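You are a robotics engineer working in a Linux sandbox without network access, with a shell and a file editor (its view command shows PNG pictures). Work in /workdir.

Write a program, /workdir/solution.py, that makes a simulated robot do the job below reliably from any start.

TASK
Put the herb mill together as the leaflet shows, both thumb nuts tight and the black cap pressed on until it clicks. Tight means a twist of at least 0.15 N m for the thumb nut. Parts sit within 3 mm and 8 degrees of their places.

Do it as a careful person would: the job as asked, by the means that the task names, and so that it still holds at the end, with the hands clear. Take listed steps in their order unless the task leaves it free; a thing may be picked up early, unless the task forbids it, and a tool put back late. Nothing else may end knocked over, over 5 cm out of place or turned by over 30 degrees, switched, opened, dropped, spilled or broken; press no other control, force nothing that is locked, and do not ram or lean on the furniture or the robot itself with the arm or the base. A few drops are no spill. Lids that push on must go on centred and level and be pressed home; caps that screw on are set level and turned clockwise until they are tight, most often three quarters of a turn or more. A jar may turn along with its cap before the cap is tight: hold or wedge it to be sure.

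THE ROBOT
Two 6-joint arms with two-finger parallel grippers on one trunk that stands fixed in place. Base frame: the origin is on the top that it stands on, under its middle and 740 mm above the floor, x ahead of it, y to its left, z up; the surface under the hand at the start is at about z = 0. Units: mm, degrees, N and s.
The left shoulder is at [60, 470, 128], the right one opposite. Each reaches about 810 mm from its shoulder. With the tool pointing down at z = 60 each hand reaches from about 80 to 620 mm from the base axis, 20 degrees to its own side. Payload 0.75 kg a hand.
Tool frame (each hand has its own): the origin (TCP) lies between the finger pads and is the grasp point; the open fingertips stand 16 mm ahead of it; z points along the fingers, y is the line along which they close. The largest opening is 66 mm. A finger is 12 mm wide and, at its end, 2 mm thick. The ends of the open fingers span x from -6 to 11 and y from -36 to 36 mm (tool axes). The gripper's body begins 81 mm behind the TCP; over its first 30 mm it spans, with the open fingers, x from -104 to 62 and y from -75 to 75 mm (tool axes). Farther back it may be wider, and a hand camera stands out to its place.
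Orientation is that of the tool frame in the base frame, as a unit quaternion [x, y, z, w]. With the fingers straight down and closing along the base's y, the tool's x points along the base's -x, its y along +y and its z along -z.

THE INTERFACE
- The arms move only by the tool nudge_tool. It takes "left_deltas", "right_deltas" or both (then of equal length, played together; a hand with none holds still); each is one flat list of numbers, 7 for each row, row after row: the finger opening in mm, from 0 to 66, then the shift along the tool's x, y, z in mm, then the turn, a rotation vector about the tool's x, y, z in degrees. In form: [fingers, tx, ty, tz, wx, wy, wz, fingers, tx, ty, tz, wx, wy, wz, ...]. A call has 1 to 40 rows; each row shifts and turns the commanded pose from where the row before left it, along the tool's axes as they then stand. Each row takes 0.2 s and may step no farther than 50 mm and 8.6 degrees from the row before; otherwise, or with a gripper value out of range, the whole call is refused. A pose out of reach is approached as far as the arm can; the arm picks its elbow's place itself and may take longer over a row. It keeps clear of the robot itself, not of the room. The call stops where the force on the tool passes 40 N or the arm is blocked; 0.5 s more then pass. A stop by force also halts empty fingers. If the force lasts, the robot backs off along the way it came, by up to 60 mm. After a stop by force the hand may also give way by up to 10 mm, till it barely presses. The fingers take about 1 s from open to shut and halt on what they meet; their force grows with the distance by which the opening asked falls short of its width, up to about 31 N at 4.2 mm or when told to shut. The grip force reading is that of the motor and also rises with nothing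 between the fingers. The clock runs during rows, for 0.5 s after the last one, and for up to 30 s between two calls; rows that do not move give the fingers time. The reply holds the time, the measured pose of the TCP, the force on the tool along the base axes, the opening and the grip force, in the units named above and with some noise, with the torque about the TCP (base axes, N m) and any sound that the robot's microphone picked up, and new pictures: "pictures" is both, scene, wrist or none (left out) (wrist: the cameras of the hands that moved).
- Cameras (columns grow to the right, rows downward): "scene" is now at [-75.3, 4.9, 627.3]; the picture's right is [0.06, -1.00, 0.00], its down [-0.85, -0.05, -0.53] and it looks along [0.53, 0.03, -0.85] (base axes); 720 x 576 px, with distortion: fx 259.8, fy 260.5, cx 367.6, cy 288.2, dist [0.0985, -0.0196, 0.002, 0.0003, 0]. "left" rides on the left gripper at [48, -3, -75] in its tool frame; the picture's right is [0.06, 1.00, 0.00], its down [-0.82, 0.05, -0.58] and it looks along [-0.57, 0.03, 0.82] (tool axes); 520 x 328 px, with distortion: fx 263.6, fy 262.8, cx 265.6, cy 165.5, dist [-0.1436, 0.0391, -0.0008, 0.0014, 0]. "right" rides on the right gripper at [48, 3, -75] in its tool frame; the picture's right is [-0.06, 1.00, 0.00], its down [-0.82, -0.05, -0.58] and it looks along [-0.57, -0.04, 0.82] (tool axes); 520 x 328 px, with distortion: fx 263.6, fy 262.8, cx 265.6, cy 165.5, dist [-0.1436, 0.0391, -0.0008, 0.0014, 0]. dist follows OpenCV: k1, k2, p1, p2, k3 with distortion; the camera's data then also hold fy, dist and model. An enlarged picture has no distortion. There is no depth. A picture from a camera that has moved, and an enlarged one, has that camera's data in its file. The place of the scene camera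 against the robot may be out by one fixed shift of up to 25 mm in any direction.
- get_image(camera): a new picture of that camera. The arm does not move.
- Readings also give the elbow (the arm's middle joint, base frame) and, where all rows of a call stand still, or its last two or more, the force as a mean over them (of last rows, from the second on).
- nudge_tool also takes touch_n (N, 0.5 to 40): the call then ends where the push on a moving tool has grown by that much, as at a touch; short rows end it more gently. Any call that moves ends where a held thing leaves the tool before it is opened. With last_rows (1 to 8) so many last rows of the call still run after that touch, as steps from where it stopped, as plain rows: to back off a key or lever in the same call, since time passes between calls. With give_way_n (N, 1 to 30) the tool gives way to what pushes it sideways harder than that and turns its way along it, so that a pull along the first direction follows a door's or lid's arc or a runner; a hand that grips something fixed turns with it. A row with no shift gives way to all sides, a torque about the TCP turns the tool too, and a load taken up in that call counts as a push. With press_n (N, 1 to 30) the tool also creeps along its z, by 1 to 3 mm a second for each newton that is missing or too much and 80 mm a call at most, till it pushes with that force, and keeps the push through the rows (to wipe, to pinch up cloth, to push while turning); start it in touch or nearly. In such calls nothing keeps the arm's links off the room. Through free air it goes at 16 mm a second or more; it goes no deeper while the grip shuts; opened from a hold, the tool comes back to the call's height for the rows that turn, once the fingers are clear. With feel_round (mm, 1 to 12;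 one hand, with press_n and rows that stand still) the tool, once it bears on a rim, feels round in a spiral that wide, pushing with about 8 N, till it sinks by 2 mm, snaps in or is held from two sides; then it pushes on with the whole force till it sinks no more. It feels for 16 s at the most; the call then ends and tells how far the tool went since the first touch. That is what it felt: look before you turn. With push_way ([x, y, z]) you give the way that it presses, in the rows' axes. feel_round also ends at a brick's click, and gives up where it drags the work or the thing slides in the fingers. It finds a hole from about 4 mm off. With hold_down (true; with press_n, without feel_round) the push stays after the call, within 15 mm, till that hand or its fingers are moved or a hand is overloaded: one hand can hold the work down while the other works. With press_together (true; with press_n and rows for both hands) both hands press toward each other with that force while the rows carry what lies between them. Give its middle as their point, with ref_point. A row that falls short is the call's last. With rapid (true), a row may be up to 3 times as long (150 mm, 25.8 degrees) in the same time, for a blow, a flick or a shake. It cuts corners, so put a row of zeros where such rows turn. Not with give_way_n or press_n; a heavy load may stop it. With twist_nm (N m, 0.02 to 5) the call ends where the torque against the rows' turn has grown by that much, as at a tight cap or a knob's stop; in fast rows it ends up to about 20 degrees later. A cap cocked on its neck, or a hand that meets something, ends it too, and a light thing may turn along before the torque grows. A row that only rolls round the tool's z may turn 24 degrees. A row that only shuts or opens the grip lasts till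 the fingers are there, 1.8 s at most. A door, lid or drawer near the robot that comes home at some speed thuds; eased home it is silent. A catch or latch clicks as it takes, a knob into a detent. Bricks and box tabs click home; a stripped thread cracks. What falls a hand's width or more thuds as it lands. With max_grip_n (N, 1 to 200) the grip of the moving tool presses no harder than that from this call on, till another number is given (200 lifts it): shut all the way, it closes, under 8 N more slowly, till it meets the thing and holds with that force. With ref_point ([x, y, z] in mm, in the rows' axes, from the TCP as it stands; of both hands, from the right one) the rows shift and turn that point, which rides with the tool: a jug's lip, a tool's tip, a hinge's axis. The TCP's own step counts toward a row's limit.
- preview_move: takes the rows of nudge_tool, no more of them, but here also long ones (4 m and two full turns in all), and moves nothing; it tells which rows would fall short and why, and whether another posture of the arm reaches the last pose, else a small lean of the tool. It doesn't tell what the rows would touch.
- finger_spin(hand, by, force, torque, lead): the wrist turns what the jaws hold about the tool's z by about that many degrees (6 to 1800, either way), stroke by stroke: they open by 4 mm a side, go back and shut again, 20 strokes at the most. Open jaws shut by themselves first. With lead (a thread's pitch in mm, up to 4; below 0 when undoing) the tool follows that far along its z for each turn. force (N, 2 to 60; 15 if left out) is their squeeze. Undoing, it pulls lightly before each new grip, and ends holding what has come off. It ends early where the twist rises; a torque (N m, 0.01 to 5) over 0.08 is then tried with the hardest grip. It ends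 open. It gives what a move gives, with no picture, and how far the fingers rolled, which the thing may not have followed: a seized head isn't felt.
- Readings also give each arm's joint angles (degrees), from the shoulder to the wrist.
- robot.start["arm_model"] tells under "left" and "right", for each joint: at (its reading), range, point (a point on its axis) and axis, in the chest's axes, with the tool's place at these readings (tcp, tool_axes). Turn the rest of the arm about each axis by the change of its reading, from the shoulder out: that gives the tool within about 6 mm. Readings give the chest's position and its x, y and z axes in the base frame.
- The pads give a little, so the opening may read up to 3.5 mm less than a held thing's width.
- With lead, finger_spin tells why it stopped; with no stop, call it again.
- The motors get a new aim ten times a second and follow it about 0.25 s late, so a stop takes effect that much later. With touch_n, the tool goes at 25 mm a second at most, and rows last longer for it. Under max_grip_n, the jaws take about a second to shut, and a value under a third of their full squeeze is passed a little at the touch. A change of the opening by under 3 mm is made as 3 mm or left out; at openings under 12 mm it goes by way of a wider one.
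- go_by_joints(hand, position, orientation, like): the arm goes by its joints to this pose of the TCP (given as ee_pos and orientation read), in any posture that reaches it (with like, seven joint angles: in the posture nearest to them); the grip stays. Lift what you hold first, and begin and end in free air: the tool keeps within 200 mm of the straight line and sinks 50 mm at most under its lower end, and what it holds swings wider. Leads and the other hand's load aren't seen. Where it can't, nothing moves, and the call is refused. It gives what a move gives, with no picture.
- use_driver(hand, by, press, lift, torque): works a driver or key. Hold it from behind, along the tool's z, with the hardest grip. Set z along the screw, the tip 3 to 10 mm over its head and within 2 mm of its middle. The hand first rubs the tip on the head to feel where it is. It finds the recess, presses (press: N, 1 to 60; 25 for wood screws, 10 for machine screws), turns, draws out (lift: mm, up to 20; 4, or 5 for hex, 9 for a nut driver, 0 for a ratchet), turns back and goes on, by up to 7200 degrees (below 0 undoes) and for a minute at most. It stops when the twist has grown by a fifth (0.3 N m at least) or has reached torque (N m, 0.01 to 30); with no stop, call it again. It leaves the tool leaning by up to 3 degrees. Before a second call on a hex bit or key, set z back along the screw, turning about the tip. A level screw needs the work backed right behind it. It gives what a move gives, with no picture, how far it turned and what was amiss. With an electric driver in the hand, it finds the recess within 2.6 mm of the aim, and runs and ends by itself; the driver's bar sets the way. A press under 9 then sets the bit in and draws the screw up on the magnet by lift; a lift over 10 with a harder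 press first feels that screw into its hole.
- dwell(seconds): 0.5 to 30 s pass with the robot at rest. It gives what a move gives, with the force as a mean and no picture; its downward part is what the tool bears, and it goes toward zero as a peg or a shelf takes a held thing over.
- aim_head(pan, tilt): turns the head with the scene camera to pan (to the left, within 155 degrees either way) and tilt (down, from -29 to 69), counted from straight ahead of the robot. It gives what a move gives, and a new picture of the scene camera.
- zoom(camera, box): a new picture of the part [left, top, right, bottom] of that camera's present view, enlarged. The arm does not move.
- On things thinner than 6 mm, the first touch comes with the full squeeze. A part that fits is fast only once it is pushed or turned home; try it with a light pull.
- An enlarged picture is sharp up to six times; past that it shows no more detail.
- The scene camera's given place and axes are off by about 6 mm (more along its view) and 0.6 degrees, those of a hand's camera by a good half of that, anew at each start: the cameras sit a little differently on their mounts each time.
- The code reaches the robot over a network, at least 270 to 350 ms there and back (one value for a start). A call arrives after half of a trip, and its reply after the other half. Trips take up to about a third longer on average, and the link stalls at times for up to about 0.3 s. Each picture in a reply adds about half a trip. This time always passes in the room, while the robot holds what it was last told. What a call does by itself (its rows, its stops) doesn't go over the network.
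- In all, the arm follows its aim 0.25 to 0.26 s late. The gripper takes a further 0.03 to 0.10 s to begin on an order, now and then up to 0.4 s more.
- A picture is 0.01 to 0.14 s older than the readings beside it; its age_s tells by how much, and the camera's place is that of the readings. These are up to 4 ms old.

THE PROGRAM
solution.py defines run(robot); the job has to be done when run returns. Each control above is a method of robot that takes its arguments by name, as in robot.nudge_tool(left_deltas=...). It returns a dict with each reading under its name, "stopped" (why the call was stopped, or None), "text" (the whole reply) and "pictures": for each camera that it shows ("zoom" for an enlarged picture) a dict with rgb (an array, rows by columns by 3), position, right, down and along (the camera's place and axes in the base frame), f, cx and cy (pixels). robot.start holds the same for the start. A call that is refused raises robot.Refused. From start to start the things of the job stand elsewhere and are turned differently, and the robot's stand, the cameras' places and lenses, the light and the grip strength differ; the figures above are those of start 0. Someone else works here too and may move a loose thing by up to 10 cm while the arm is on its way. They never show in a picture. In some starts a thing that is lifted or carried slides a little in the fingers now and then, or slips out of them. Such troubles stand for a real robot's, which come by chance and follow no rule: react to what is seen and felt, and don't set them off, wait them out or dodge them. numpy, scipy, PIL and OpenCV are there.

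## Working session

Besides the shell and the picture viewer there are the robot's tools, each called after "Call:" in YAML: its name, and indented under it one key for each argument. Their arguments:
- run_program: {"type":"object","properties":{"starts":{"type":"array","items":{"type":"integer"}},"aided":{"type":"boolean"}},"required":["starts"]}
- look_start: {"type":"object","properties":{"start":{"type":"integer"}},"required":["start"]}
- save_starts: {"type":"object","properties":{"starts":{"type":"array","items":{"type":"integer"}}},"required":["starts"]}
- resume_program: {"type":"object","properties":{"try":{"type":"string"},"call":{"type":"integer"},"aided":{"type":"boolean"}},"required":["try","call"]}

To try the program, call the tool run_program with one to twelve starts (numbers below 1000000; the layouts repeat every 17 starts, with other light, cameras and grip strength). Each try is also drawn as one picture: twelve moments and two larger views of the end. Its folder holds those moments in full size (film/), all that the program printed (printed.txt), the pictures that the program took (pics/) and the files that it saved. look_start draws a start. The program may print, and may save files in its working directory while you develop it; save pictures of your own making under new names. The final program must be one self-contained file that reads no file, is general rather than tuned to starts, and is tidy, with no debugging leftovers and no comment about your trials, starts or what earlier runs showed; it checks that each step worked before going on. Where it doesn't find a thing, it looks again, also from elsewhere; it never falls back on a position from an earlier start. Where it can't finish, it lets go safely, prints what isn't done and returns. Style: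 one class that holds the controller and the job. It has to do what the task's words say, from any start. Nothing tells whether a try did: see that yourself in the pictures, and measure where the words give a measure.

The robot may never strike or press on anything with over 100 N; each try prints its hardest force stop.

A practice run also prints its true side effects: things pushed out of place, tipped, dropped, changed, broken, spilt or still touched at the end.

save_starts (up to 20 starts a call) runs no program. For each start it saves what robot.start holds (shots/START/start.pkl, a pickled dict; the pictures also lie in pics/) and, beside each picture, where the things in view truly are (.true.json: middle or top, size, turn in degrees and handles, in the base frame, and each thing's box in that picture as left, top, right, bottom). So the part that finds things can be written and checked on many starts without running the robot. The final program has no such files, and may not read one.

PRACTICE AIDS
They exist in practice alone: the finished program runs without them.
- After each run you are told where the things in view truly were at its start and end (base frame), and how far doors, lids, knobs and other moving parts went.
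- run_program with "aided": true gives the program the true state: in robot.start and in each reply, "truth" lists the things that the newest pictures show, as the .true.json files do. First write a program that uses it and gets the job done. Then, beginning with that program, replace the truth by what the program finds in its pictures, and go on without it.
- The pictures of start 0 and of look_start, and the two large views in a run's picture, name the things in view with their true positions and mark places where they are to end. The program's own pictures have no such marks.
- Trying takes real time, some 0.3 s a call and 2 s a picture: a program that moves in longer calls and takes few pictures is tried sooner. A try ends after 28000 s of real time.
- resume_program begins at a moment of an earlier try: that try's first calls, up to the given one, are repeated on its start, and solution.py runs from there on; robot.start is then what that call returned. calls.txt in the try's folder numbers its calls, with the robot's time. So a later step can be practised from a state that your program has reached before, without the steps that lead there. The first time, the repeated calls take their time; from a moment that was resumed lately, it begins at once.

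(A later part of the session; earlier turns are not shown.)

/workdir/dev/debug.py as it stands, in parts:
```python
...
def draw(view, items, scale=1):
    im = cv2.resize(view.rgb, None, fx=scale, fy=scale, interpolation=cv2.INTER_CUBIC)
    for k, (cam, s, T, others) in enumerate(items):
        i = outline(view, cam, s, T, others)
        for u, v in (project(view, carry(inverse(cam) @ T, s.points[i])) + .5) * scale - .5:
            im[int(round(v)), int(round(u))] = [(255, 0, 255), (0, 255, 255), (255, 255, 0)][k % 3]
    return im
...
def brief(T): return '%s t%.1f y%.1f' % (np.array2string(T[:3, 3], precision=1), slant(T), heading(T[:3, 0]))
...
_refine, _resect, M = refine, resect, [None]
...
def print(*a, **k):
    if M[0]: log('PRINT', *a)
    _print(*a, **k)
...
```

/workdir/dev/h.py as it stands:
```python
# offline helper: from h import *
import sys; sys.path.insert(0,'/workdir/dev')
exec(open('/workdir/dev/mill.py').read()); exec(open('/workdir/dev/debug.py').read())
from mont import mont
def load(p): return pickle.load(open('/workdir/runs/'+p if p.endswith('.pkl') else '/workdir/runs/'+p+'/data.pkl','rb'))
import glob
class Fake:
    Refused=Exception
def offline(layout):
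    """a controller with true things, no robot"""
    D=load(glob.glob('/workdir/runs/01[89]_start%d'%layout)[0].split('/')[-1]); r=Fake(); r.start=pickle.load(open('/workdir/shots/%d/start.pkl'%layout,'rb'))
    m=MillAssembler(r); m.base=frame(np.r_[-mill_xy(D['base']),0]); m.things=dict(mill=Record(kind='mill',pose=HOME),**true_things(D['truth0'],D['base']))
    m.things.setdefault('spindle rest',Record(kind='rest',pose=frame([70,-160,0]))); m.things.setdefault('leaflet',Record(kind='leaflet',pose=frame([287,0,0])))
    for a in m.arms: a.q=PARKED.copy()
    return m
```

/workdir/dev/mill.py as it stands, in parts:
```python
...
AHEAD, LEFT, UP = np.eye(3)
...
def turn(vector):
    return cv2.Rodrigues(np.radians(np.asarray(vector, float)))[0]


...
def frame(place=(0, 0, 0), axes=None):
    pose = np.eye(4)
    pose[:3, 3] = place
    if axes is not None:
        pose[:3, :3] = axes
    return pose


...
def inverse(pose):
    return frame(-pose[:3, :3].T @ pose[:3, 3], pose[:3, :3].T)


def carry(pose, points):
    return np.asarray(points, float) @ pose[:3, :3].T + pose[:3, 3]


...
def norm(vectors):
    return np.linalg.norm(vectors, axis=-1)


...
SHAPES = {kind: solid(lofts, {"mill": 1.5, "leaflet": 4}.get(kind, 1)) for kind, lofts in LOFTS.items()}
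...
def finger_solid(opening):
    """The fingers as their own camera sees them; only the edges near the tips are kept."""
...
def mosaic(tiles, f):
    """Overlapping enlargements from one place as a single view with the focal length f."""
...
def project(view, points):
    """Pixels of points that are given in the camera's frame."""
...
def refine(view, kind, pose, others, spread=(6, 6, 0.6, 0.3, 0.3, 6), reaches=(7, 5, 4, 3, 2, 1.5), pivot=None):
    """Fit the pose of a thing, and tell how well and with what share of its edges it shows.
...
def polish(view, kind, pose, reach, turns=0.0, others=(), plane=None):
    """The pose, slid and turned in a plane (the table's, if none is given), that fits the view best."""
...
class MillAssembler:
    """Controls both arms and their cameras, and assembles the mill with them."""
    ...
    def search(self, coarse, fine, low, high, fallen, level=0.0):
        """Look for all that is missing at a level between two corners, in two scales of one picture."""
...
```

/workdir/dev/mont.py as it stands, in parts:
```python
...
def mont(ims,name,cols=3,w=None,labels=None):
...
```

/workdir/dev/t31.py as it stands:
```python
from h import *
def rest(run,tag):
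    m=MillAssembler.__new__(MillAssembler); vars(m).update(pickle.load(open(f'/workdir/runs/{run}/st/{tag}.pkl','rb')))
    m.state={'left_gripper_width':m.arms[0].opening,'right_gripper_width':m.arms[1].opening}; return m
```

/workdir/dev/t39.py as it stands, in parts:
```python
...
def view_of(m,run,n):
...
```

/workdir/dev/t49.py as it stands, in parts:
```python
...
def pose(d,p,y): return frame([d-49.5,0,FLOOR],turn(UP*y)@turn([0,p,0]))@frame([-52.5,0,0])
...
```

```bash
cd /workdir/runs; grep -n "" 058_start64/log.txt | awk '/PLAN first nut left cost 3.8/{f=1} f{print; n++} n>36{exit}' | cut -c1-200; cat ../dev/src/60_finding.py
```

```text
87:PLAN first nut left cost 3.8 lean 0 to [ 0. 60. 82.] w 23.2 [array([70., 42., 65., -0., 73., -4.]), array([ 49.,  19.,  88.,  -0.,  73., -41.])]
88: #185 inspect nut q 0.89/1.00 [-115.3 -105.9   -1.3] t0.0 y-75.0 | true [-114. -105.    0.] t0 y-127
89: #187 inspect nut q 0.92/1.00 [-115.6 -105.8    0.6] t0.2 y-75.0 | true [-114. -105.    0.] t0 y-127
90: #191 settle t425 tool [-115.7 -106.2   19.8] F [-1.5  3.2  1.2] Mz 0.01 w 37.4 lag [-0.  -0.4 -0.7 -0.   0.4  0.1]
91: #194 regard nut q 0.88/1.00 [-115.  -105.9   23.4] t0.7 y-74.9 | true [-114. -106.   23.] t0 y-127
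92: #194 regard nut q 0.87/1.00 [-114.9 -106.1   23.2] t0.4 y-74.9 | true [-114. -106.   23.] t0 y-127
93:  #195 nudge_tool stopped in row 6 (left hand): the held thing left the tool; the commanded pose is now the measured one
94:PRINT Attempt 1 to fit the first nut failed: the first nut slipped out of the fingers.
95:=== checkpoint trouble195 call 195 clock 433.4 cpu 61
96: #204 FOUND first nut by head q 0.86/1.00 [-79.9 -88.9  14. ] t180.0 y-180.0 | true [-79. -89.   0.] t180 y-19
97: #207 FOUND first nut by hand q 0.82/1.00 [-78.1 -91.3   0. ] t1.2 y0.0 | true [-79. -89.   0.] t180 y-19
98:STOCK {'box': '[-208.1  167.6    0. ] t0.2 y-144.9', 'lid': '[  1.5 318.7   0. ] t0.2 y-0.0', 'spindle rest': '[  69.2 -160.2    0. ] t0.1 y89.8', 'crank': '[-245.7 -249.8    0. ] t0.0 y-73.0', 'co
99:=== checkpoint stock207 call 207 clock 460.7 cpu 72
100:PLAN first nut left cost 5.3 lean 0 to [ 0. 60. 82.] w 23.2 [array([ 66.,  40.,  69.,   0.,  70., -69.]), array([ 49.,  19.,  88.,  -0.,  73., -41.])]
101: #211 inspect nut q 0.81/1.00 [-81.4 -89.7  -4.7] t1.2 y-135.0 | true [-79. -89.   0.] t180 y-19
102: #213 inspect nut q 0.78/1.00 [-81.8 -90.   -1. ] t1.0 y-135.0 | true [-79. -89.   0.] t180 y-19
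103: #221 settle t492 tool [-81.2 -89.1  21.4] F [-4.8 12.  14.1] Mz -0.15 w 39.4 lag [-0.   0.5 -0.7  0.5 -1.4  0.1]
104: #224 regard nut q 0.72/1.00 [-80.5 -94.8  21. ] t1.3 y-135.0 | true [-78. -94.  20.] t179 y-19
105: #224 regard nut q 0.77/1.00 [-80.4 -94.7  21.1] t1.4 y-135.0 | true [-78. -94.  20.] t179 y-19
106: #226 orient q 0.82 [-0.25  0.45  0.45  0.18 -0.2   0.1 ]
107: #227 bring t506 [ 1.1 58.  96.4] t0.8 y-70.5 F [ 4.6 -3.5 -1.2] Mz -0.06 w 23.0 lag [ 0.4 -1.4 -0.5 -0.4 -0.   0.5]
108: #228 orient q 0.82 [-0.36 -0.23  0.41 -0.05 -0.02  0.02]
109: #229 regard nut q 0.78/1.00 [ 0.8 57.6 97.2] t1.4 y-70.5 | true [  1.  58. 101.] t178 y45
110: #229 regard nut q 0.77/1.00 [ 0.9 57.5 97.1] t1.9 y-70.5 | true [  1.  58. 101.] t178 y45
111: #231 settle t510 [ 0.1 59.8 94.4] t0.3 y-70.6 F [-0.5 -0.1 -2.7] Mz -0.03 w 23.0 lag [ 0.1 -1.8 -0.9 -0.4 -0.4  0. ]
112: #232 descend t513 [ 1.4 59.5 85.4] t0.5 y-70.6 F [-0.4 -0.3  0.6] Mz -0.01 w 23.0 lag [ 0.1 -0.2 -0.6 -0.2  0.  -0. ]
113: #235 orient q 0.83 [ 0.65  0.51  0.21 -0.13 -0.19 -0.06]
114: #235 straddle nut q 0.58/1.00 [-0.2 60.6 87.5] t0.1 y-90.0 | true [ 0. 60. 82.] t180 y6
115: #237 settle t520 tool [  0.7  58.7 108. ] F [-1.1  0.8  1. ] Mz 0.03 w 28.9 lag [-0.  -0.1 -0.9 -0.3  0.3  0.2]
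116: #242 orient q 0.82 [-0.    0.04 -0.07 -0.13  0.03  0.  ]
117: #242 straddle nut q 0.58/1.00 [ 0.1 60.7 86.7] t0.7 y-90.0 | true [ 0. 60. 82.] t180 y4
118: #244 settle t549 tool [  0.6  60.1 106. ] F [ 0.5 -0.5  1.8] Mz 0.07 w 28.9 lag [ 0.3 -0.3 -0.4 -0.1  0.3 -0.3]
119: #249 orient q 0.81 [ 0.24 -0.02  0.01  0.01  0.18 -0.01]
120: #249 straddle nut q 0.58/1.00 [-0.2 60.4 86.2] t0.5 y-90.0 | true [ 0. 60. 82.] t180 y25
121: #250 settle t577 tool [  0.2  59.2 106.9] F [ 3.6 -2.8 -0.3] Mz -0.05 w 28.9 lag [-0.3 -1.7 -0.2  0.  -0.   0.4]
122:  #252 nudge_tool stopped in row 19 (left hand): the held thing left the tool; the commanded pose is now the measured one
123: #255 orient q 0.83 [-0.24  0.06 -0.31  0.01  0.09  0.05]

    # ------------------------------------------------------ finding parts

    def survey(self, fallen=False):
        """Find the leaflet and the loose parts, if need be the fallen ones too, with the head's camera."""
        for arm in self.arms:
            self.park(arm)
        if "leaflet" not in self.things:
            self.find_leaflet()
        corners = [(x, y * side, z) for x, y in ((-50, 340), (170, 520), (640, 520)) for side in (1, -1) for z in (0, 70)]
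        tiles = self.panorama(None, carry(self.base, corners), 3, 2)
        fine = mosaic(tiles, 1000)
        for name in self.loose():
            if not self.recognise(fine, name, 4):
                del self.things[name]
        self.search(mosaic(tiles, 450), fine, self.base[:2, 3] + [-40, -520], self.base[:2, 3] + [620, 520], fallen)

    def find_leaflet(self):
        close = self.look(None, block(100, 380, -330, 380, 0, 270).reshape(-1, 3), 0)
        stances = [upright([0, 0, 0], yaw) for yaw in range(-24, 25, 4)]
        found = max((refine(close, "leaflet", pose, [], (15, 15, 1, 0.2, 0.2, 5), (14, 10, 7, 5, 3, 2)) for pose in
                     candidates(mosaic([close], 200), "leaflet", np.array([170, -180]), np.array([400, 220]), stances, 6)),
                    key=lambda trial: trial.quality)
        if found.quality < 0.6:
            raise Trouble("the leaflet's stand was not found, so the hands cannot keep clear of it")
        self.things["leaflet"] = found

    def loose(self):
        return [name for name in self.things if name in KIND and name not in self.fitted]

    def missing(self):
        held = [arm.held.name for arm in self.arms if arm.held]
        return [name for name in KIND if name not in self.things and name not in held]

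    def recognise(self, view, name, reach):
        """Whether a thing shows at about its known place; the place is updated."""
        thing = self.things[name]
        others = self.in_the_way(view, thing.pose[:3, 3], [name])
        found = refine(view, thing.kind, polish(view, thing.kind, thing.pose, reach, 3, others).pose, others,
                       reaches=(3, 2, 2, 1.5))
        if found.share > 0.4 and found.quality > LIKENESS[thing.kind] - 0.05:
            thing.pose = raised(found.pose, (thing.pose - found.pose)[2, 3])
        return found.share < 0.4 or found.quality > LIKENESS[thing.kind] - 0.05

    def search(self, coarse, fine, low, high, fallen, level=0.0):
        """Look for all that is missing at a level between two corners, in two scales of one picture."""
        cover(coarse, carry(self.base, TRUNK[TRUNK[:, 2] < 170]), 12)
        for shape, pose in fine.screens:
            cover(coarse, carry(pose, surface(shape, 2)), 2)
        for thing in self.things.values():
            cover(coarse, carry(thing.pose, CLOUDS[thing.kind]), SPACING[thing.kind])
        by_hand = bool(fine.screens)
        spread = (6, 6, 2.5 if by_hand else 0.6, *[3 if by_hand and fallen else 0.3] * 2, 6)
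        for name in self.missing():
            kind, found, room = KIND[name], [], self.surroundings()
            for stance in stances(kind) if fallen and name in ORDER else [HOME]:
                rough = []
                poses = [upright(UP * level, yaw) @ stance for yaw in range(0, period(kind, stance) or 1, 12)]
                for pose in candidates(coarse, kind, low, high, poses, 16):
                    pose = pose if level else self.grounded(pose, fine.pose[:3, 3])
                    rough.append(polish(fine, kind, pose, 6, 8, self.in_the_way(fine, pose[:3, 3])))
                for start in sorted(rough, key=lambda trial: -trial.score)[:5]:
                    others = self.in_the_way(fine, start.pose[:3, 3])
                    trial = refine(fine, kind, start.pose, others, spread,
                                   (7, 5, 3, 2, 2, 1.5) if by_hand else (3, 2, 2, 1.5))
                    seen, trial.pose = trial.pose, raised(trial.pose, (start.pose - trial.pose)[2, 3])
                    cloud = carry(trial.pose, CLOUDS[kind])
                    inside = (room.tree.query(cloud)[0] < 3) & (cloud[:, 2] > cloud[:, 2].min() + 3.5)
                    if self.believable(trial) and inside.mean() < 0.12:
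                        trial.evidence = evidence(fine, kind, seen, others)
                        if stance is HOME or trial.evidence > EVIDENCE[kind]:
                            found.append(trial)
            if found:
                self.things[name] = max(found, key=lambda trial: trial.evidence)
                cover(coarse, carry(self.things[name].pose, CLOUDS[kind]), SPACING[kind])

    def believable(self, trial):
        doubts = sum(norm(trial.pose[:3, 3] - place) < 8 for place in self.vacant)
        return trial.share > 0.45 and trial.quality > LIKENESS[trial.kind] + 0.08 * doubts

    @staticmethod
    def grounded(pose, eye):
        """The pose, moved toward the eye up onto the mill's foot if it stands there."""
        higher = frame((eye - pose[:3, 3]) * FLOOR / eye[2]) @ pose
        return higher if -78 < higher[0, 3] < 56 and abs(higher[1, 3]) < 56 else pose

    def search_mill(self, name):
        """Look for a part in its place on the mill, and over it."""
        kind, view = KIND[name], self.orient(None)
        others, rough = [(self.assembly(), HOME)], []
        shifts = np.concatenate([grid(3, 1.5) + UP * rise for rise in np.arange(0, SEATS[kind][1][0] + 3, 1.5)])
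        places = np.unique([seat.pose[:3, 3] for seat in self.seats(name)], axis=0)
        for place, yaw in product(places, range(0, PERIOD.get(kind, 1), 8)):
            scores = sweep(view, view.pose, SHAPES[kind], upright(place, yaw), shifts, 2, others, 150)
            rough += [(scores[k], upright(place + shifts[k], yaw)) for k in np.argsort(-scores)[:3]]
        found = max((refine(view, kind, pose, others, (1.5, 1.5, 2, 5, 5, 5)) for _, pose in
                     sorted(rough, key=lambda trial: -trial[0])[:6]), key=lambda trial: trial.quality)
        if self.believable(found):
            self.things[name] = found

    def search_slot(self, name):
        """Look how deep the box is in its slot, if it is there."""
        view, others = self.orient(None, carry(slot(-10), CLOUDS["box"])), [(self.assembly(), HOME)]
        rough, shifts = [], grid(3, 1)
        for depth, yaw in product(range(-8, 89, 6), (-4, 0, 4)):
            pose = slot(depth) @ upright([0, 0, 0], yaw)
            scores = sweep(view, view.pose, SHAPES["box"], pose, shifts, 2, others, 150)
            rough.append((scores.max(), frame(shifts[scores.argmax()]) @ pose))
        found = max((refine(view, "box", pose, others, (2, 1.5, 1, 1, 2, 2)) for _, pose in
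                     sorted(rough, key=lambda trial: -trial[0])[:6]), key=lambda trial: trial.quality)
        self.things.pop(name, None)
        if found.quality > 0.68:
            self.things[name] = found

    def search_by_hand(self, point, reach, fallen):
        """Look for all that is missing round a point, at its level, with a hand's camera. Returns whether it could."""
        def blind(q):
            eye = (self.tool(arm, q) @ arm.mount)[:3, 3]
            spots = point + grid(reach, reach / 4) + UP * 8
            unseen = hidden(self.assembly(), eye, spots) | hidden(SHAPES["leaflet"], *(
                carry(inverse(self.things["leaflet"].pose), p) for p in (eye, spots)))
            steep = unit(eye - point)[2] > 0.92     # from straight above, a part looks much the same either way up
            stale = sum(norm(point - place) < 25 and unit(eye - point) @ way > 0.87 for place, way in self.glances)
            return unseen.mean() + 0.03 * strain(q) + 0.1 * steep + 0.25 * stale

        for arm in self.arms[::1 if point[1] >= 0 else -1]:
            postures = [q for q in self.vantages(arm, point, 150 + 1.5 * max(reach, 60), (-30, -15, 0, 15, 30), 25)
                        if self.tool(arm, q)[2, 3] > point[2] + 125]
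            if postures:
                self.park(self.other(arm))
                self.set_fingers(arm, 66)
                self.travel(arm, min(postures, key=blind))
                view = self.look(arm, point + grid(reach, reach), 15)
                self.glances.append((point, unit(view.pose[:3, 3] - point)))
                self.search(mosaic([view], 190), view, point[:2] - reach, point[:2] + reach, fallen, point[2])
                return True
        return False

    def examine(self, name):
        """Look from close by at a part on the table, if need be from two sides, to tell for sure how it lies."""
        thing = self.things.pop(name)
        cloud = carry(thing.pose, CLOUDS[thing.kind])
        middle = cloud.mean(0) * [1, 1, 0]
        for _ in range(2):
            if cloud[:, 2].min() > 12 or not self.search_by_hand(middle, 15 + norm(cloud[:, :2] - middle[:2]).max(), True):
                self.things[name] = thing
            if name in self.things:
                return
        self.vacant.append(thing.pose[:3, 3])

    def find_all(self, fallen=False):
        """Look for the missing parts with the hands' cameras: round the mill first, then all over the table."""
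        near = [((100, 50, 0), 100), ((100, -50, 0), 100), ((0, 110, 0), 100), ((0, -110, 0), 100)]
        near += [((0, y, PLATE), 52) for y in (40, -40) if fallen]
        far = [(np.r_[self.base[:2, 3] + (x, y), 0], 100)
               for x in (380, 220, 530, 60) for y in (100, -100, 280, -280, 440, -440)]
        for spots in (near, far):
            for spot, reach in sorted(spots, key=lambda entry: norm(entry[0] - self.last_held)):
                sought = [name for name in self.missing() if name in ORDER]
                if sought:
                    self.search_by_hand(np.array(spot, float), reach, fallen)
                for name in sought:
                    if fallen and name in self.things:
                        self.examine(name)
```

```bash
cd /workdir/dev; cat src/30_vision.py | sed -n 95,284p; cat mm.py
```

```text
        maps = [cv2.GaussianBlur(cv2.dilate(strength * np.cos(angle - np.float32(k * np.pi / 8)) ** 8, disc),
                                 (0, 0), 0.5 + slack / 2) for k in range(8)]
        view.maps[slack] = np.array([maps[k] - 0.35 * maps[(k + 4) % 8] for k in range(8)], np.float16)
    return view.maps[slack]


def directions(normals):
    """Which of the edge maps applies to each normal."""
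    return np.round(np.arctan2(normals[:, 1], normals[:, 0]) * 8 / np.pi).astype(int) % 8


def sweep(view, camera, shape, pose, shifts, slack, others=(), count=90):
    """How well the edges of a solid fit the picture at each of its shifts."""
    relative = inverse(camera) @ pose
    seen = edges_toward(camera, shape, pose)
    total = np.cumsum(edge_pixels(view, relative, shape, seen)[2])
    seen = seen[np.searchsorted(total, (np.arange(2 * count) * 0.618034 % 1) * total[-1])]
    seen = unhidden(camera, shape, pose, seen, others)[:count]
    if len(seen) < 14:
        return np.zeros(len(shifts))
    ways = directions(edge_pixels(view, relative, shape, seen)[1])
    points = carry(relative, shape.points[seen]).astype(np.float32)
    moves = (shifts @ camera[:3, :3]).astype(np.float32)
    maps, scores, alive = edge_maps(view, slack), np.zeros(len(shifts)), np.arange(len(shifts))
    for stage in (slice(0, 13), slice(13, count)):
        moved = points[stage] + moves[alive, None]
        pixels = np.round(project(view, moved)).astype(int)
        u, v = (np.clip(pixels[..., k], 0, view.size[k] - 1) for k in (0, 1))
        shown = (u == pixels[..., 0]) & (v == pixels[..., 1])
        if view.depth is not None:
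            shown &= moved[..., 2] < view.depth[v, u]
        scores[alive] += np.where(shown, maps[ways[stage], v, u], 0.1).sum(1) / len(seen)
        alive = np.argsort(-scores)[:max(40, len(shifts) // 12)]
    return scores


def grid(reach, step, axes=np.eye(3)[:2]):
    """A square of shifts in the plane of two axes."""
    steps = np.arange(-reach, reach + step / 2, step)
    return (steps[:, None, None] * axes[0] + steps[:, None] * axes[1]).reshape(-1, 3)


def match(view, relative, shape, seen, reach):
    """For each edge point the nearby edge in the picture; and the share that lies right on one."""
    pixels, normals, lengths = edge_pixels(view, relative, shape, seen)
    steps = np.arange(-np.ceil(2 * reach) - 2, np.ceil(2 * reach) + 3)
    profile = 0
    for aside in (-1.5, 0, 1.5):
        at = (pixels + aside * normals[:, ::-1] * [1, -1])[:, None] + steps[:, None] * normals[:, None]
        profile = profile + cv2.remap(view.tone, at.astype(np.float32), None, cv2.INTER_LINEAR,
                                      borderMode=cv2.BORDER_REPLICATE) / 3
    gradient = norm(profile[:, 2:] - profile[:, :-2]) / 2
    before, here, after = gradient[:, :-2], gradient[:, 1:-1], gradient[:, 2:]
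    offsets = steps[2:-2] + np.clip((before - after) / np.minimum(2 * (before - 2 * here + after), -1e-9), -0.5, 0.5)
    strength = edge_strength(here) * (here > before) * (here >= after)
    likely = strength * np.exp(-0.5 * (offsets / reach) ** 2)
    best = (np.arange(len(seen)), likely.argmax(1))
    weights = np.minimum(lengths, 6) / 6
    support = np.max(strength * (np.abs(offsets) < 1.5), 1)
    return Record(pixels=pixels + normals * offsets[best][:, None], normals=normals, weights=likely[best] * weights,
                  quality=np.sum(weights * support) / max(weights.sum(), 1e-9))


def fit(scene, spread, reaches=(8, 6, 4, 3, 2, 1.5, 1.5)):
    """Fit parameters, expected within the spread of zero, to the edges in the pictures.

    scene(parameters) lists (view, camera, shape, pose, solids in the way).
    """
    spread = np.array(spread, float)
    x, hessian = np.zeros(len(spread)), np.diag(spread ** -2)

    def misses(values):
        return np.concatenate([
            np.sum((project(view, carry(inverse(camera) @ pose, shape.points[points])) - m.pixels) * m.normals, 1)
            for (view, camera, shape, pose, _), points, m in zip(scene(values), seen, found) if m])

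    for stage, reach in enumerate(reaches):
        items = scene(x)
        if stage % 3 == 0:
            seen = [outline(*item) for item in items]
        found = [match(view, inverse(camera) @ pose, shape, points, reach) if len(points) > 3 else None
                 for (view, camera, shape, pose, _), points in zip(items, seen)]
        if not any(found):
            break
        miss, trust = misses(x), np.concatenate([m.weights for m in found if m])
        slopes = np.stack([(misses(x + 0.01 * way) - miss) / 0.01 for way in np.eye(len(x))], 1)
        step = np.zeros(len(x))
        for _ in range(4):
            weights = trust / (1 + ((miss + slopes @ step) / (0.4 * reach)) ** 2) / 4
            hessian = slopes.T @ (slopes * weights[:, None]) + np.diag(spread ** -2)
            step = -np.linalg.solve(hessian, slopes.T @ (weights * miss) + x / spread ** 2)
        x = x + step
    return Record(x=x, quality=[m.quality if m else 0.0 for m in found], covariance=np.linalg.inv(hessian))


def resect(view, camera, shape, reach, others=(), spread=(20, 4)):
    """Find a camera's pose from a solid at the origin, which may appear off by reach (mm)."""
    middle = shape.points.mean(0)
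    way = unit(middle - camera[:3, 3])
    pixel = norm(middle - camera[:3, 3]) / view.f[0]
    best = (-1, camera)
    if reach > 8 * pixel:
        shifts = grid(reach, 3 * pixel, unit(np.cross(way, camera[:3, :2].T)))
        for roll, nearer in product((-5, 0, 5) if reach > 20 else (0,), (-15, 0, 15) if reach > 20 else (0,)):
            trial = shifted(camera, np.r_[way * nearer, way * roll])
            scores = sweep(view, trial, shape, HOME, shifts, 3, others, 150)
            best = max(best, (scores.max(), frame(-shifts[scores.argmax()]) @ trial), key=lambda b: b[0])
    result = fit(lambda x: [(view, shifted(best[1], x), shape, HOME, others)], np.repeat(spread, 3),
                 (10, 8, 6, 5, 4, 3, 2, 1.5, 1.5))
    return Record(pose=shifted(best[1], result.x), quality=result.quality[0], covariance=result.covariance)


def cover(view, points, spacing):
    """Note in the view's depth map that the points, this far apart on a surface, hide what is behind them."""
    points = carry(inverse(view.pose), points)
    points = points[np.argsort(-points[:, 2])[:np.sum(points[:, 2] > 15)]]
    depth = np.full(view.size[::-1], np.inf, np.float32)
    for pixel, z in zip(np.clip(project(view, points), -1e4, 1e4).round().astype(int).tolist(), points[:, 2].tolist()):
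        cv2.circle(depth, pixel, int(0.7 * spacing * view.f[0] / z) + 2, z - 6, -1)
    view.depth = depth if view.depth is None else np.minimum(view.depth, depth)


def refine(view, kind, pose, others, spread=(6, 6, 0.6, 0.3, 0.3, 6), reaches=(7, 5, 4, 3, 2, 1.5), pivot=None):
    """Fit the pose of a thing, and tell how well and with what share of its edges it shows.

    The spread is that of shifts along and turns about the axes of the pivot.
    """
    shape = SHAPES[kind]
    if pivot is None:
        pivot, spread = frame(pose[:3, 3]), np.r_[spread[:5], spread[5] if period(kind, pose) else 0.01]
    relative = inverse(pivot) @ pose
    result = fit(lambda x: [(view, view.pose, shape, pivot @ shifted(HOME, x) @ relative, others)], spread, reaches)
    pose = pivot @ shifted(HOME, result.x) @ relative
    whole = unhidden(view.pose, shape, pose, edges_toward(view.pose, shape, pose))
    share = shape.length[outline(view, view.pose, shape, pose, others)].sum() / shape.length[whole].sum()
    return Record(kind=kind, pose=pose, quality=result.quality[0], share=share, covariance=result.covariance)


def evidence(view, kind, pose, others):
    """The length (mm) of a thing's edges that shows, less a fifth of all that should; edges on one line count once."""
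    distance = norm(view.pose[:3, 3] - pose[:3, 3])
    if view.f[0] > 3 * distance:
        view = mosaic([view], 2.5 * distance)
    seen = outline(view, view.pose, SHAPES[kind], pose, others)
    pixels, normals, lengths = edge_pixels(view, inverse(view.pose) @ pose, SHAPES[kind], seen)
    crowding = (np.exp(-norm(pixels[:, None] - pixels) ** 2 / 8) * np.abs(normals @ normals.T)) @ lengths / 5
    u, v = pixels.round().astype(int).T
    support = edge_maps(view, 1)[directions(normals), v, u]
    return (lengths / np.maximum(crowding, 1)) @ (support - 0.2) * distance / view.f[0]


def candidates(view, kind, low, high, poses, count):
    """The places between two corners on the table at which the part fits the view best."""
    cell = norm(view.pose[:3, 3] - np.r_[(low + high) / 2, 0]) / 4.5
    counts = np.ceil((high - low) / cell).astype(int)
    half = (high - low) / counts / 2
    step = 2.6 * 4.5 * cell / view.f[0]
    shifts = grid(half.max(), step)
    shifts = shifts[np.all(np.abs(shifts[:, :2]) < half + step / 2, 1)]
    found = []
    for index, stance in product(np.ndindex(*counts), poses):
        pose = frame(np.r_[low + (2 * np.array(index) + 1) * half, 0]) @ stance
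        scores = sweep(view, view.pose, SHAPES[kind], pose, shifts, 2)
        for _ in range(3):
            best = shifts[scores.argmax()]
            found.append((scores.max(), frame(best) @ pose))
            scores[norm(shifts - best) < 15] = -1
    kept = []
    for _, pose in sorted(found, key=lambda entry: -entry[0]):
        if len(kept) < count and sum(norm(pose[:3, 3] - other[:3, 3]) < 15 for other in kept) < min(len(poses), 2):
            kept.append(pose)
    return kept


def polish(view, kind, pose, reach, turns=0.0, others=(), plane=None):
    """The pose, slid and turned in a plane (the table's, if none is given), that fits the view best."""
    if plane is None:
        plane, turns = frame(carry(pose, CLOUDS[kind].mean(0))), turns * bool(period(kind, pose))
    distance = norm(view.pose[:3, 3] - plane[:3, 3])
    if view.f[0] > 2.2 * distance:
        view = mosaic([view], 1.7 * distance)
    step = 1.5 * distance / view.f[0]
    angle = max(np.degrees(1.5 * step / norm(carry(inverse(plane) @ pose, CLOUDS[kind])[:, :2]).max()), 2)
    shifts, best = grid(reach, step, plane[:3, :2].T), (-1, pose)
    for k in range(-round(turns / angle), round(turns / angle) + 1):
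        trial = plane @ upright([0, 0, 0], k * angle) @ inverse(plane) @ pose
        scores = sweep(view, view.pose, SHAPES[kind], trial, shifts, 1, others, 150)
        best = max(best, (scores.max(), frame(shifts[scores.argmax()]) @ trial), key=lambda entry: entry[0])
    return Record(score=best[0], pose=best[1])

import sys,glob,numpy as np
from PIL import Image
from mont import mont
F=[]
for a in sys.argv[3:]:
    run,pat=a.split(':')
    for n in pat.split(','): F+=sorted(glob.glob('/workdir/runs/%s/o%04d_*.jpg'%(run,int(n))))[-1:] if n.isdigit() else sorted(glob.glob('/workdir/runs/%s/%s'%(run,n)))
mont([np.array(Image.open(f).convert('RGB')) for f in F],'/workdir/m.png',int(sys.argv[1]),int(sys.argv[2]),[f.split('/')[-1] for f in F])
```

```bash
cd /workdir/dev; python3 mm.py 3 520 058_start64:204,207,211,213,224,229; cp ../m.png ../m1.png; python3 mm.py 3 520 058_start61:53,60,65,84,94,97; cat t39.py | head -30
```

```text
from t31 import *
import json,re
from functools import lru_cache
@lru_cache(None)
def picmap(run):
    calls=[int(l.split()[0]) for l in open(f'/workdir/runs/{run}/calls.txt') if l.split()[-1] in ('zoom','get_image','aim_head')]
    fs=sorted((f for f in glob.glob(f'/workdir/runs/{run}/pics/*.json') if int(os.path.basename(f).split('_')[0])>0),key=lambda f:int(os.path.basename(f).split('_')[0]))
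    if len(calls)!=len(fs): print('mismatch',run,len(calls),len(fs))
    return dict(zip(calls,fs))
def view_of(m,run,n):
    f=picmap(run)[n]; d=json.load(open(f)); d['rgb']=np.array(Image.open(f[:-5]+'.png').convert('RGB'))
    v=make_view(d); v.n=n
    if v.pose[2,3]>600: v.pose=m.head_error@v.pose; return v
    best=None
    for a in m.arms:
        q=joints_for(a.side,v.pose@inverse(a.mount))
        if within_limits(q) and norm(difference(chain(a.side,q).pose@a.mount,v.pose))<1 and (best is None or strain(q)<best[0]): best=(strain(q),a,q)
    _,a,q=best; a.local=HOME
    v.pose=m.tool(a,q)@m.camera_mount(a); v.screens=[(finger_solid(66),m.tool(a,q))]; v.side=a.side; return v
def state(run,n):
    tags=[(int(re.sub(r'\D','',os.path.basename(p))),os.path.basename(p)[:-4]) for p in glob.glob(f'/workdir/runs/{run}/st/*.pkl') if re.search(r'\d',os.path.basename(p))]
    return rest(run,max([t for t in tags if t[0]<=n] or [min(tags)])[1])
PAT=r' #(\d+) FOUND ([a-z ]+) by (hand|head) q ([\d.]+).*?\[(.*?)\] t([\d.]+) y([-\d.]+).*true \[(.*?)\] t(\d+) y([-\d]+)'
def founds(runs):
    for run in runs:
        for l in open(f'/workdir/runs/{run}/log.txt'):
            g=re.match(PAT,l)
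            if g: yield Record(run=run,n=int(g[1]),name=g[2],by=g[3],q=float(g[4]),at=np.array(g[5].split(),float),tilt=float(g[6]),yaw=float(g[7]),tat=np.array(g[8].split(),float),ttilt=float(g[9]),tyaw=float(g[10]))
RUNS=[os.path.basename(p) for p in sorted(glob.glob('/workdir/runs/05[12]_*')+glob.glob('/workdir/runs/046_*'))]
if __name__=='__main__':
```

View /workdir/m1.png

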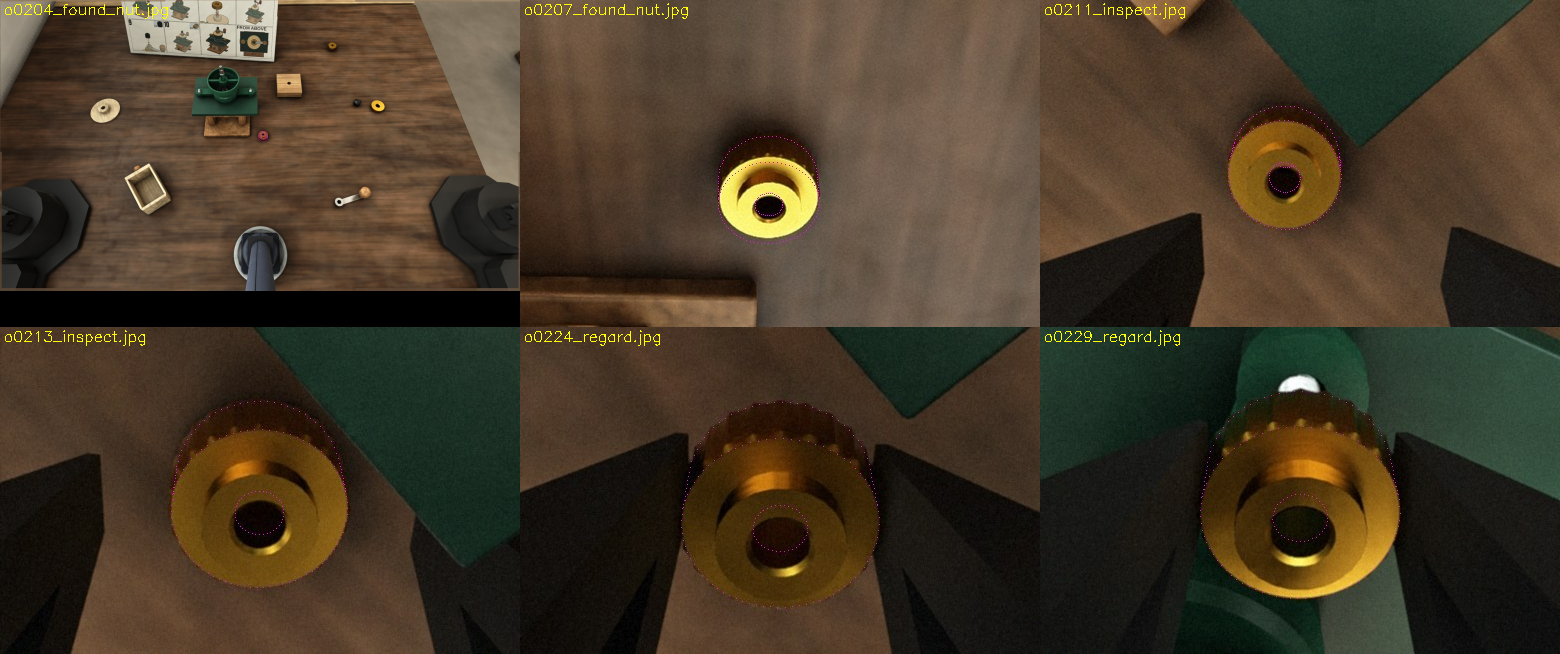

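View /workdir/m.png

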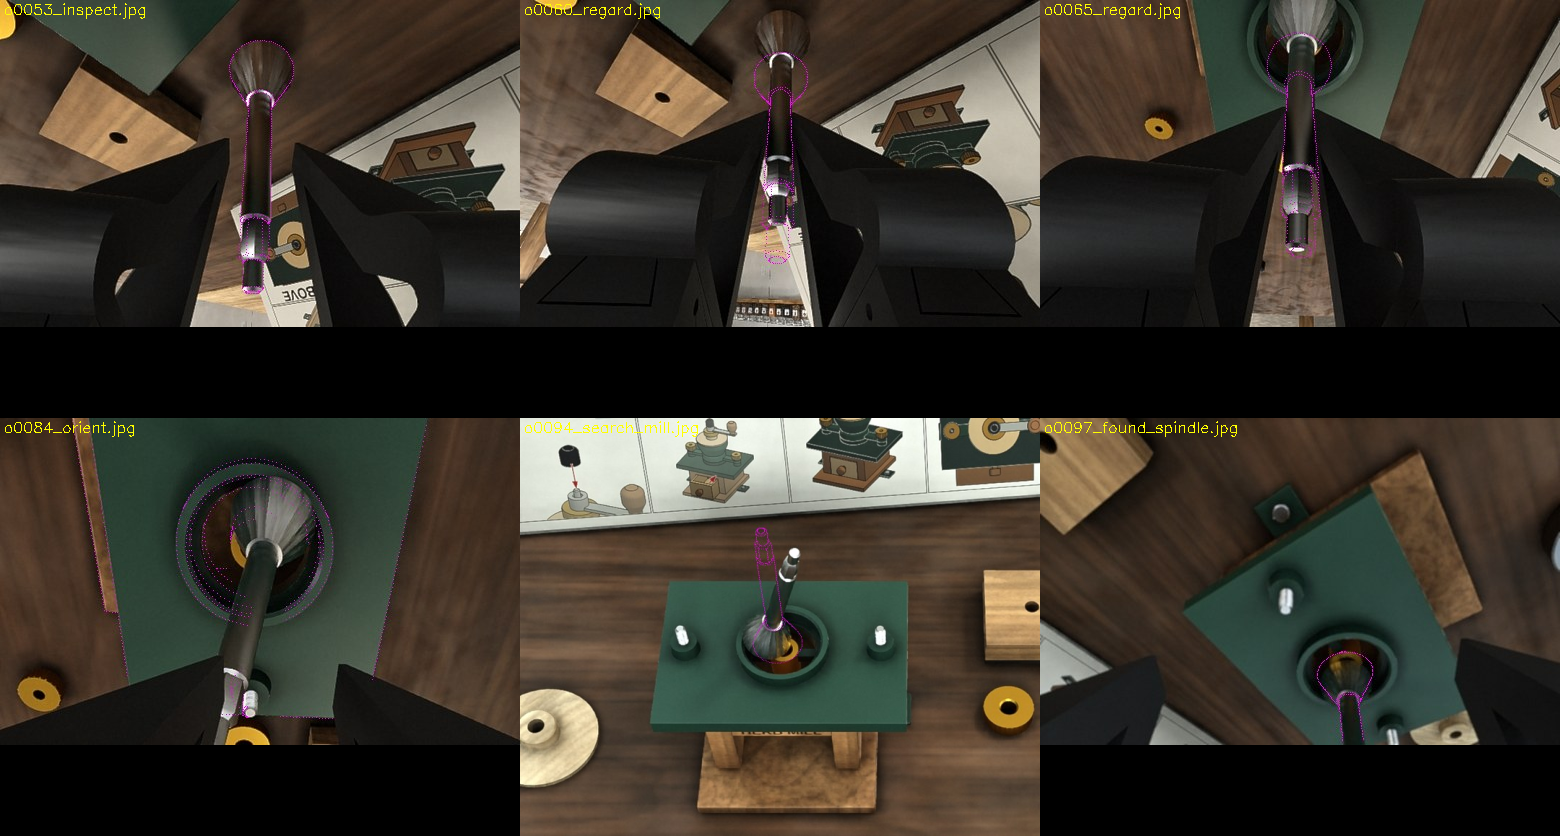

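```bash
cd /workdir/dev; cat t31.py | head -20; cat > t52.py <<'E'
from t39 import *
run='058_start64'; m=rest(run,'stock207'); v=view_of(m,run,207); m.things.pop('first nut')
_e=evidence
def evidence(view,kind,pose,others):
    r=_e(view,kind,pose,others); print('  evidence',brief(pose),round(r,1)); return r
_b=MillAssembler.believable
def bel(self,t): print('trial',brief(t.pose),round(t.quality,2),round(t.share,2)); return _b(self,t)
MillAssembler.believable=bel
import t31,h; 
for mod in (t31,h): mod.evidence=evidence
p=np.array([-79.9,-88.9,0]); M[0]=None
MillAssembler.search(m,mosaic([v],190),v,p[:2]-26.6,p[:2]+26.6,True,0)
print(brief(m.things['first nut'].pose))
E
python3 t52.py
```

```text
from h import *
def rest(run,tag):
    m=MillAssembler.__new__(MillAssembler); vars(m).update(pickle.load(open(f'/workdir/runs/{run}/st/{tag}.pkl','rb')))
    m.state={'left_gripper_width':m.arms[0].opening,'right_gripper_width':m.arms[1].opening}; return m
trial [-79.2 -90.7   0. ] t1.2 y0.0 0.81 1.0
  evidence [-79.2 -90.7  -2.2] t1.2 y0.0 80.3
trial [-75.5 -84.7   0. ] t0.7 y-0.0 0.24 1.0
trial [-65.9 -56.5   0. ] t0.8 y-0.0 0.39 0.81
trial [-79.3 -88.9  14. ] t178.2 y-180.0 0.73 1.0
trial [-78.  -99.4  14. ] t179.1 y180.0 0.34 1.0
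trial [-57.9 -78.6  14. ] t179.8 y-180.0 0.17 1.0
trial [-78.7 -86.   11.6] t87.6 y-90.6 0.43 1.0
trial [-80.4 -86.1  11.6] t87.7 y-79.2 0.44 1.0
trial [-78.2 -96.7  11.6] t90.6 y-74.4 0.31 1.0
trial [-79.2 -96.7  11.6] t91.2 y-90.0 0.35 1.0
trial [ -70.2 -103.1   11.6] t89.7 y134.3 0.41 1.0
[-79.2 -90.7   0. ] t1.2 y0.0
```

```bash
cd /workdir/dev; cat > t52.py <<'E'
from t39 import *
run='058_start64'; m=rest(run,'stock207'); M[0]=None; ims=[]
for n,p in ((207,[-79.3,-88.9,14]),(211,[-80,-89,14]),(213,[-80,-89,14])):
    v=view_of(m,run,n); v.screens=[(finger_solid(66 if n==207 else 37),v.screens[0][1])]
    for st in (frame(p,turn([0,180,0])),frame([p[0],p[1],0])):
        f=refine(v,'nut',polish(v,'nut',st,6).pose,v.screens,(6,6,2.5,3,3,6),(7,5,3,2,2,1.5)); print(n,brief(f.pose),round(f.quality,2),round(evidence(v,'nut',f.pose,v.screens),1))
        im=draw(v,[(v.pose,SHAPES['nut'],f.pose,v.screens)]); u,w=project(v,carry(inverse(v.pose)@f.pose,UP[None]*7))[0].astype(int); r=int(17*v.f[0]/norm(v.pose[:3,3]-f.pose[:3,3]))
        ims.append(im[max(w-r,0):w+r,max(u-r,0):u+r])
mont(ims,'/workdir/m.png',4,390)
E
python3 t52.py
```

```text
207 [-79.3 -88.9  13.4] t178.2 y-180.0 0.73 109.6
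207 [-79.2 -90.7  -2.2] t1.2 y0.0 0.81 80.3
211 [-81.3 -89.9  11.9] t177.2 y180.0 0.78 81.2
211 [-81.  -89.7  -4.8] t0.5 y-0.0 0.82 84.0
213 [-81.  -89.4  13.5] t178.6 y180.0 0.66 80.5
213 [-81.  -89.5  -4.8] t1.3 y-0.0 0.81 72.3
```

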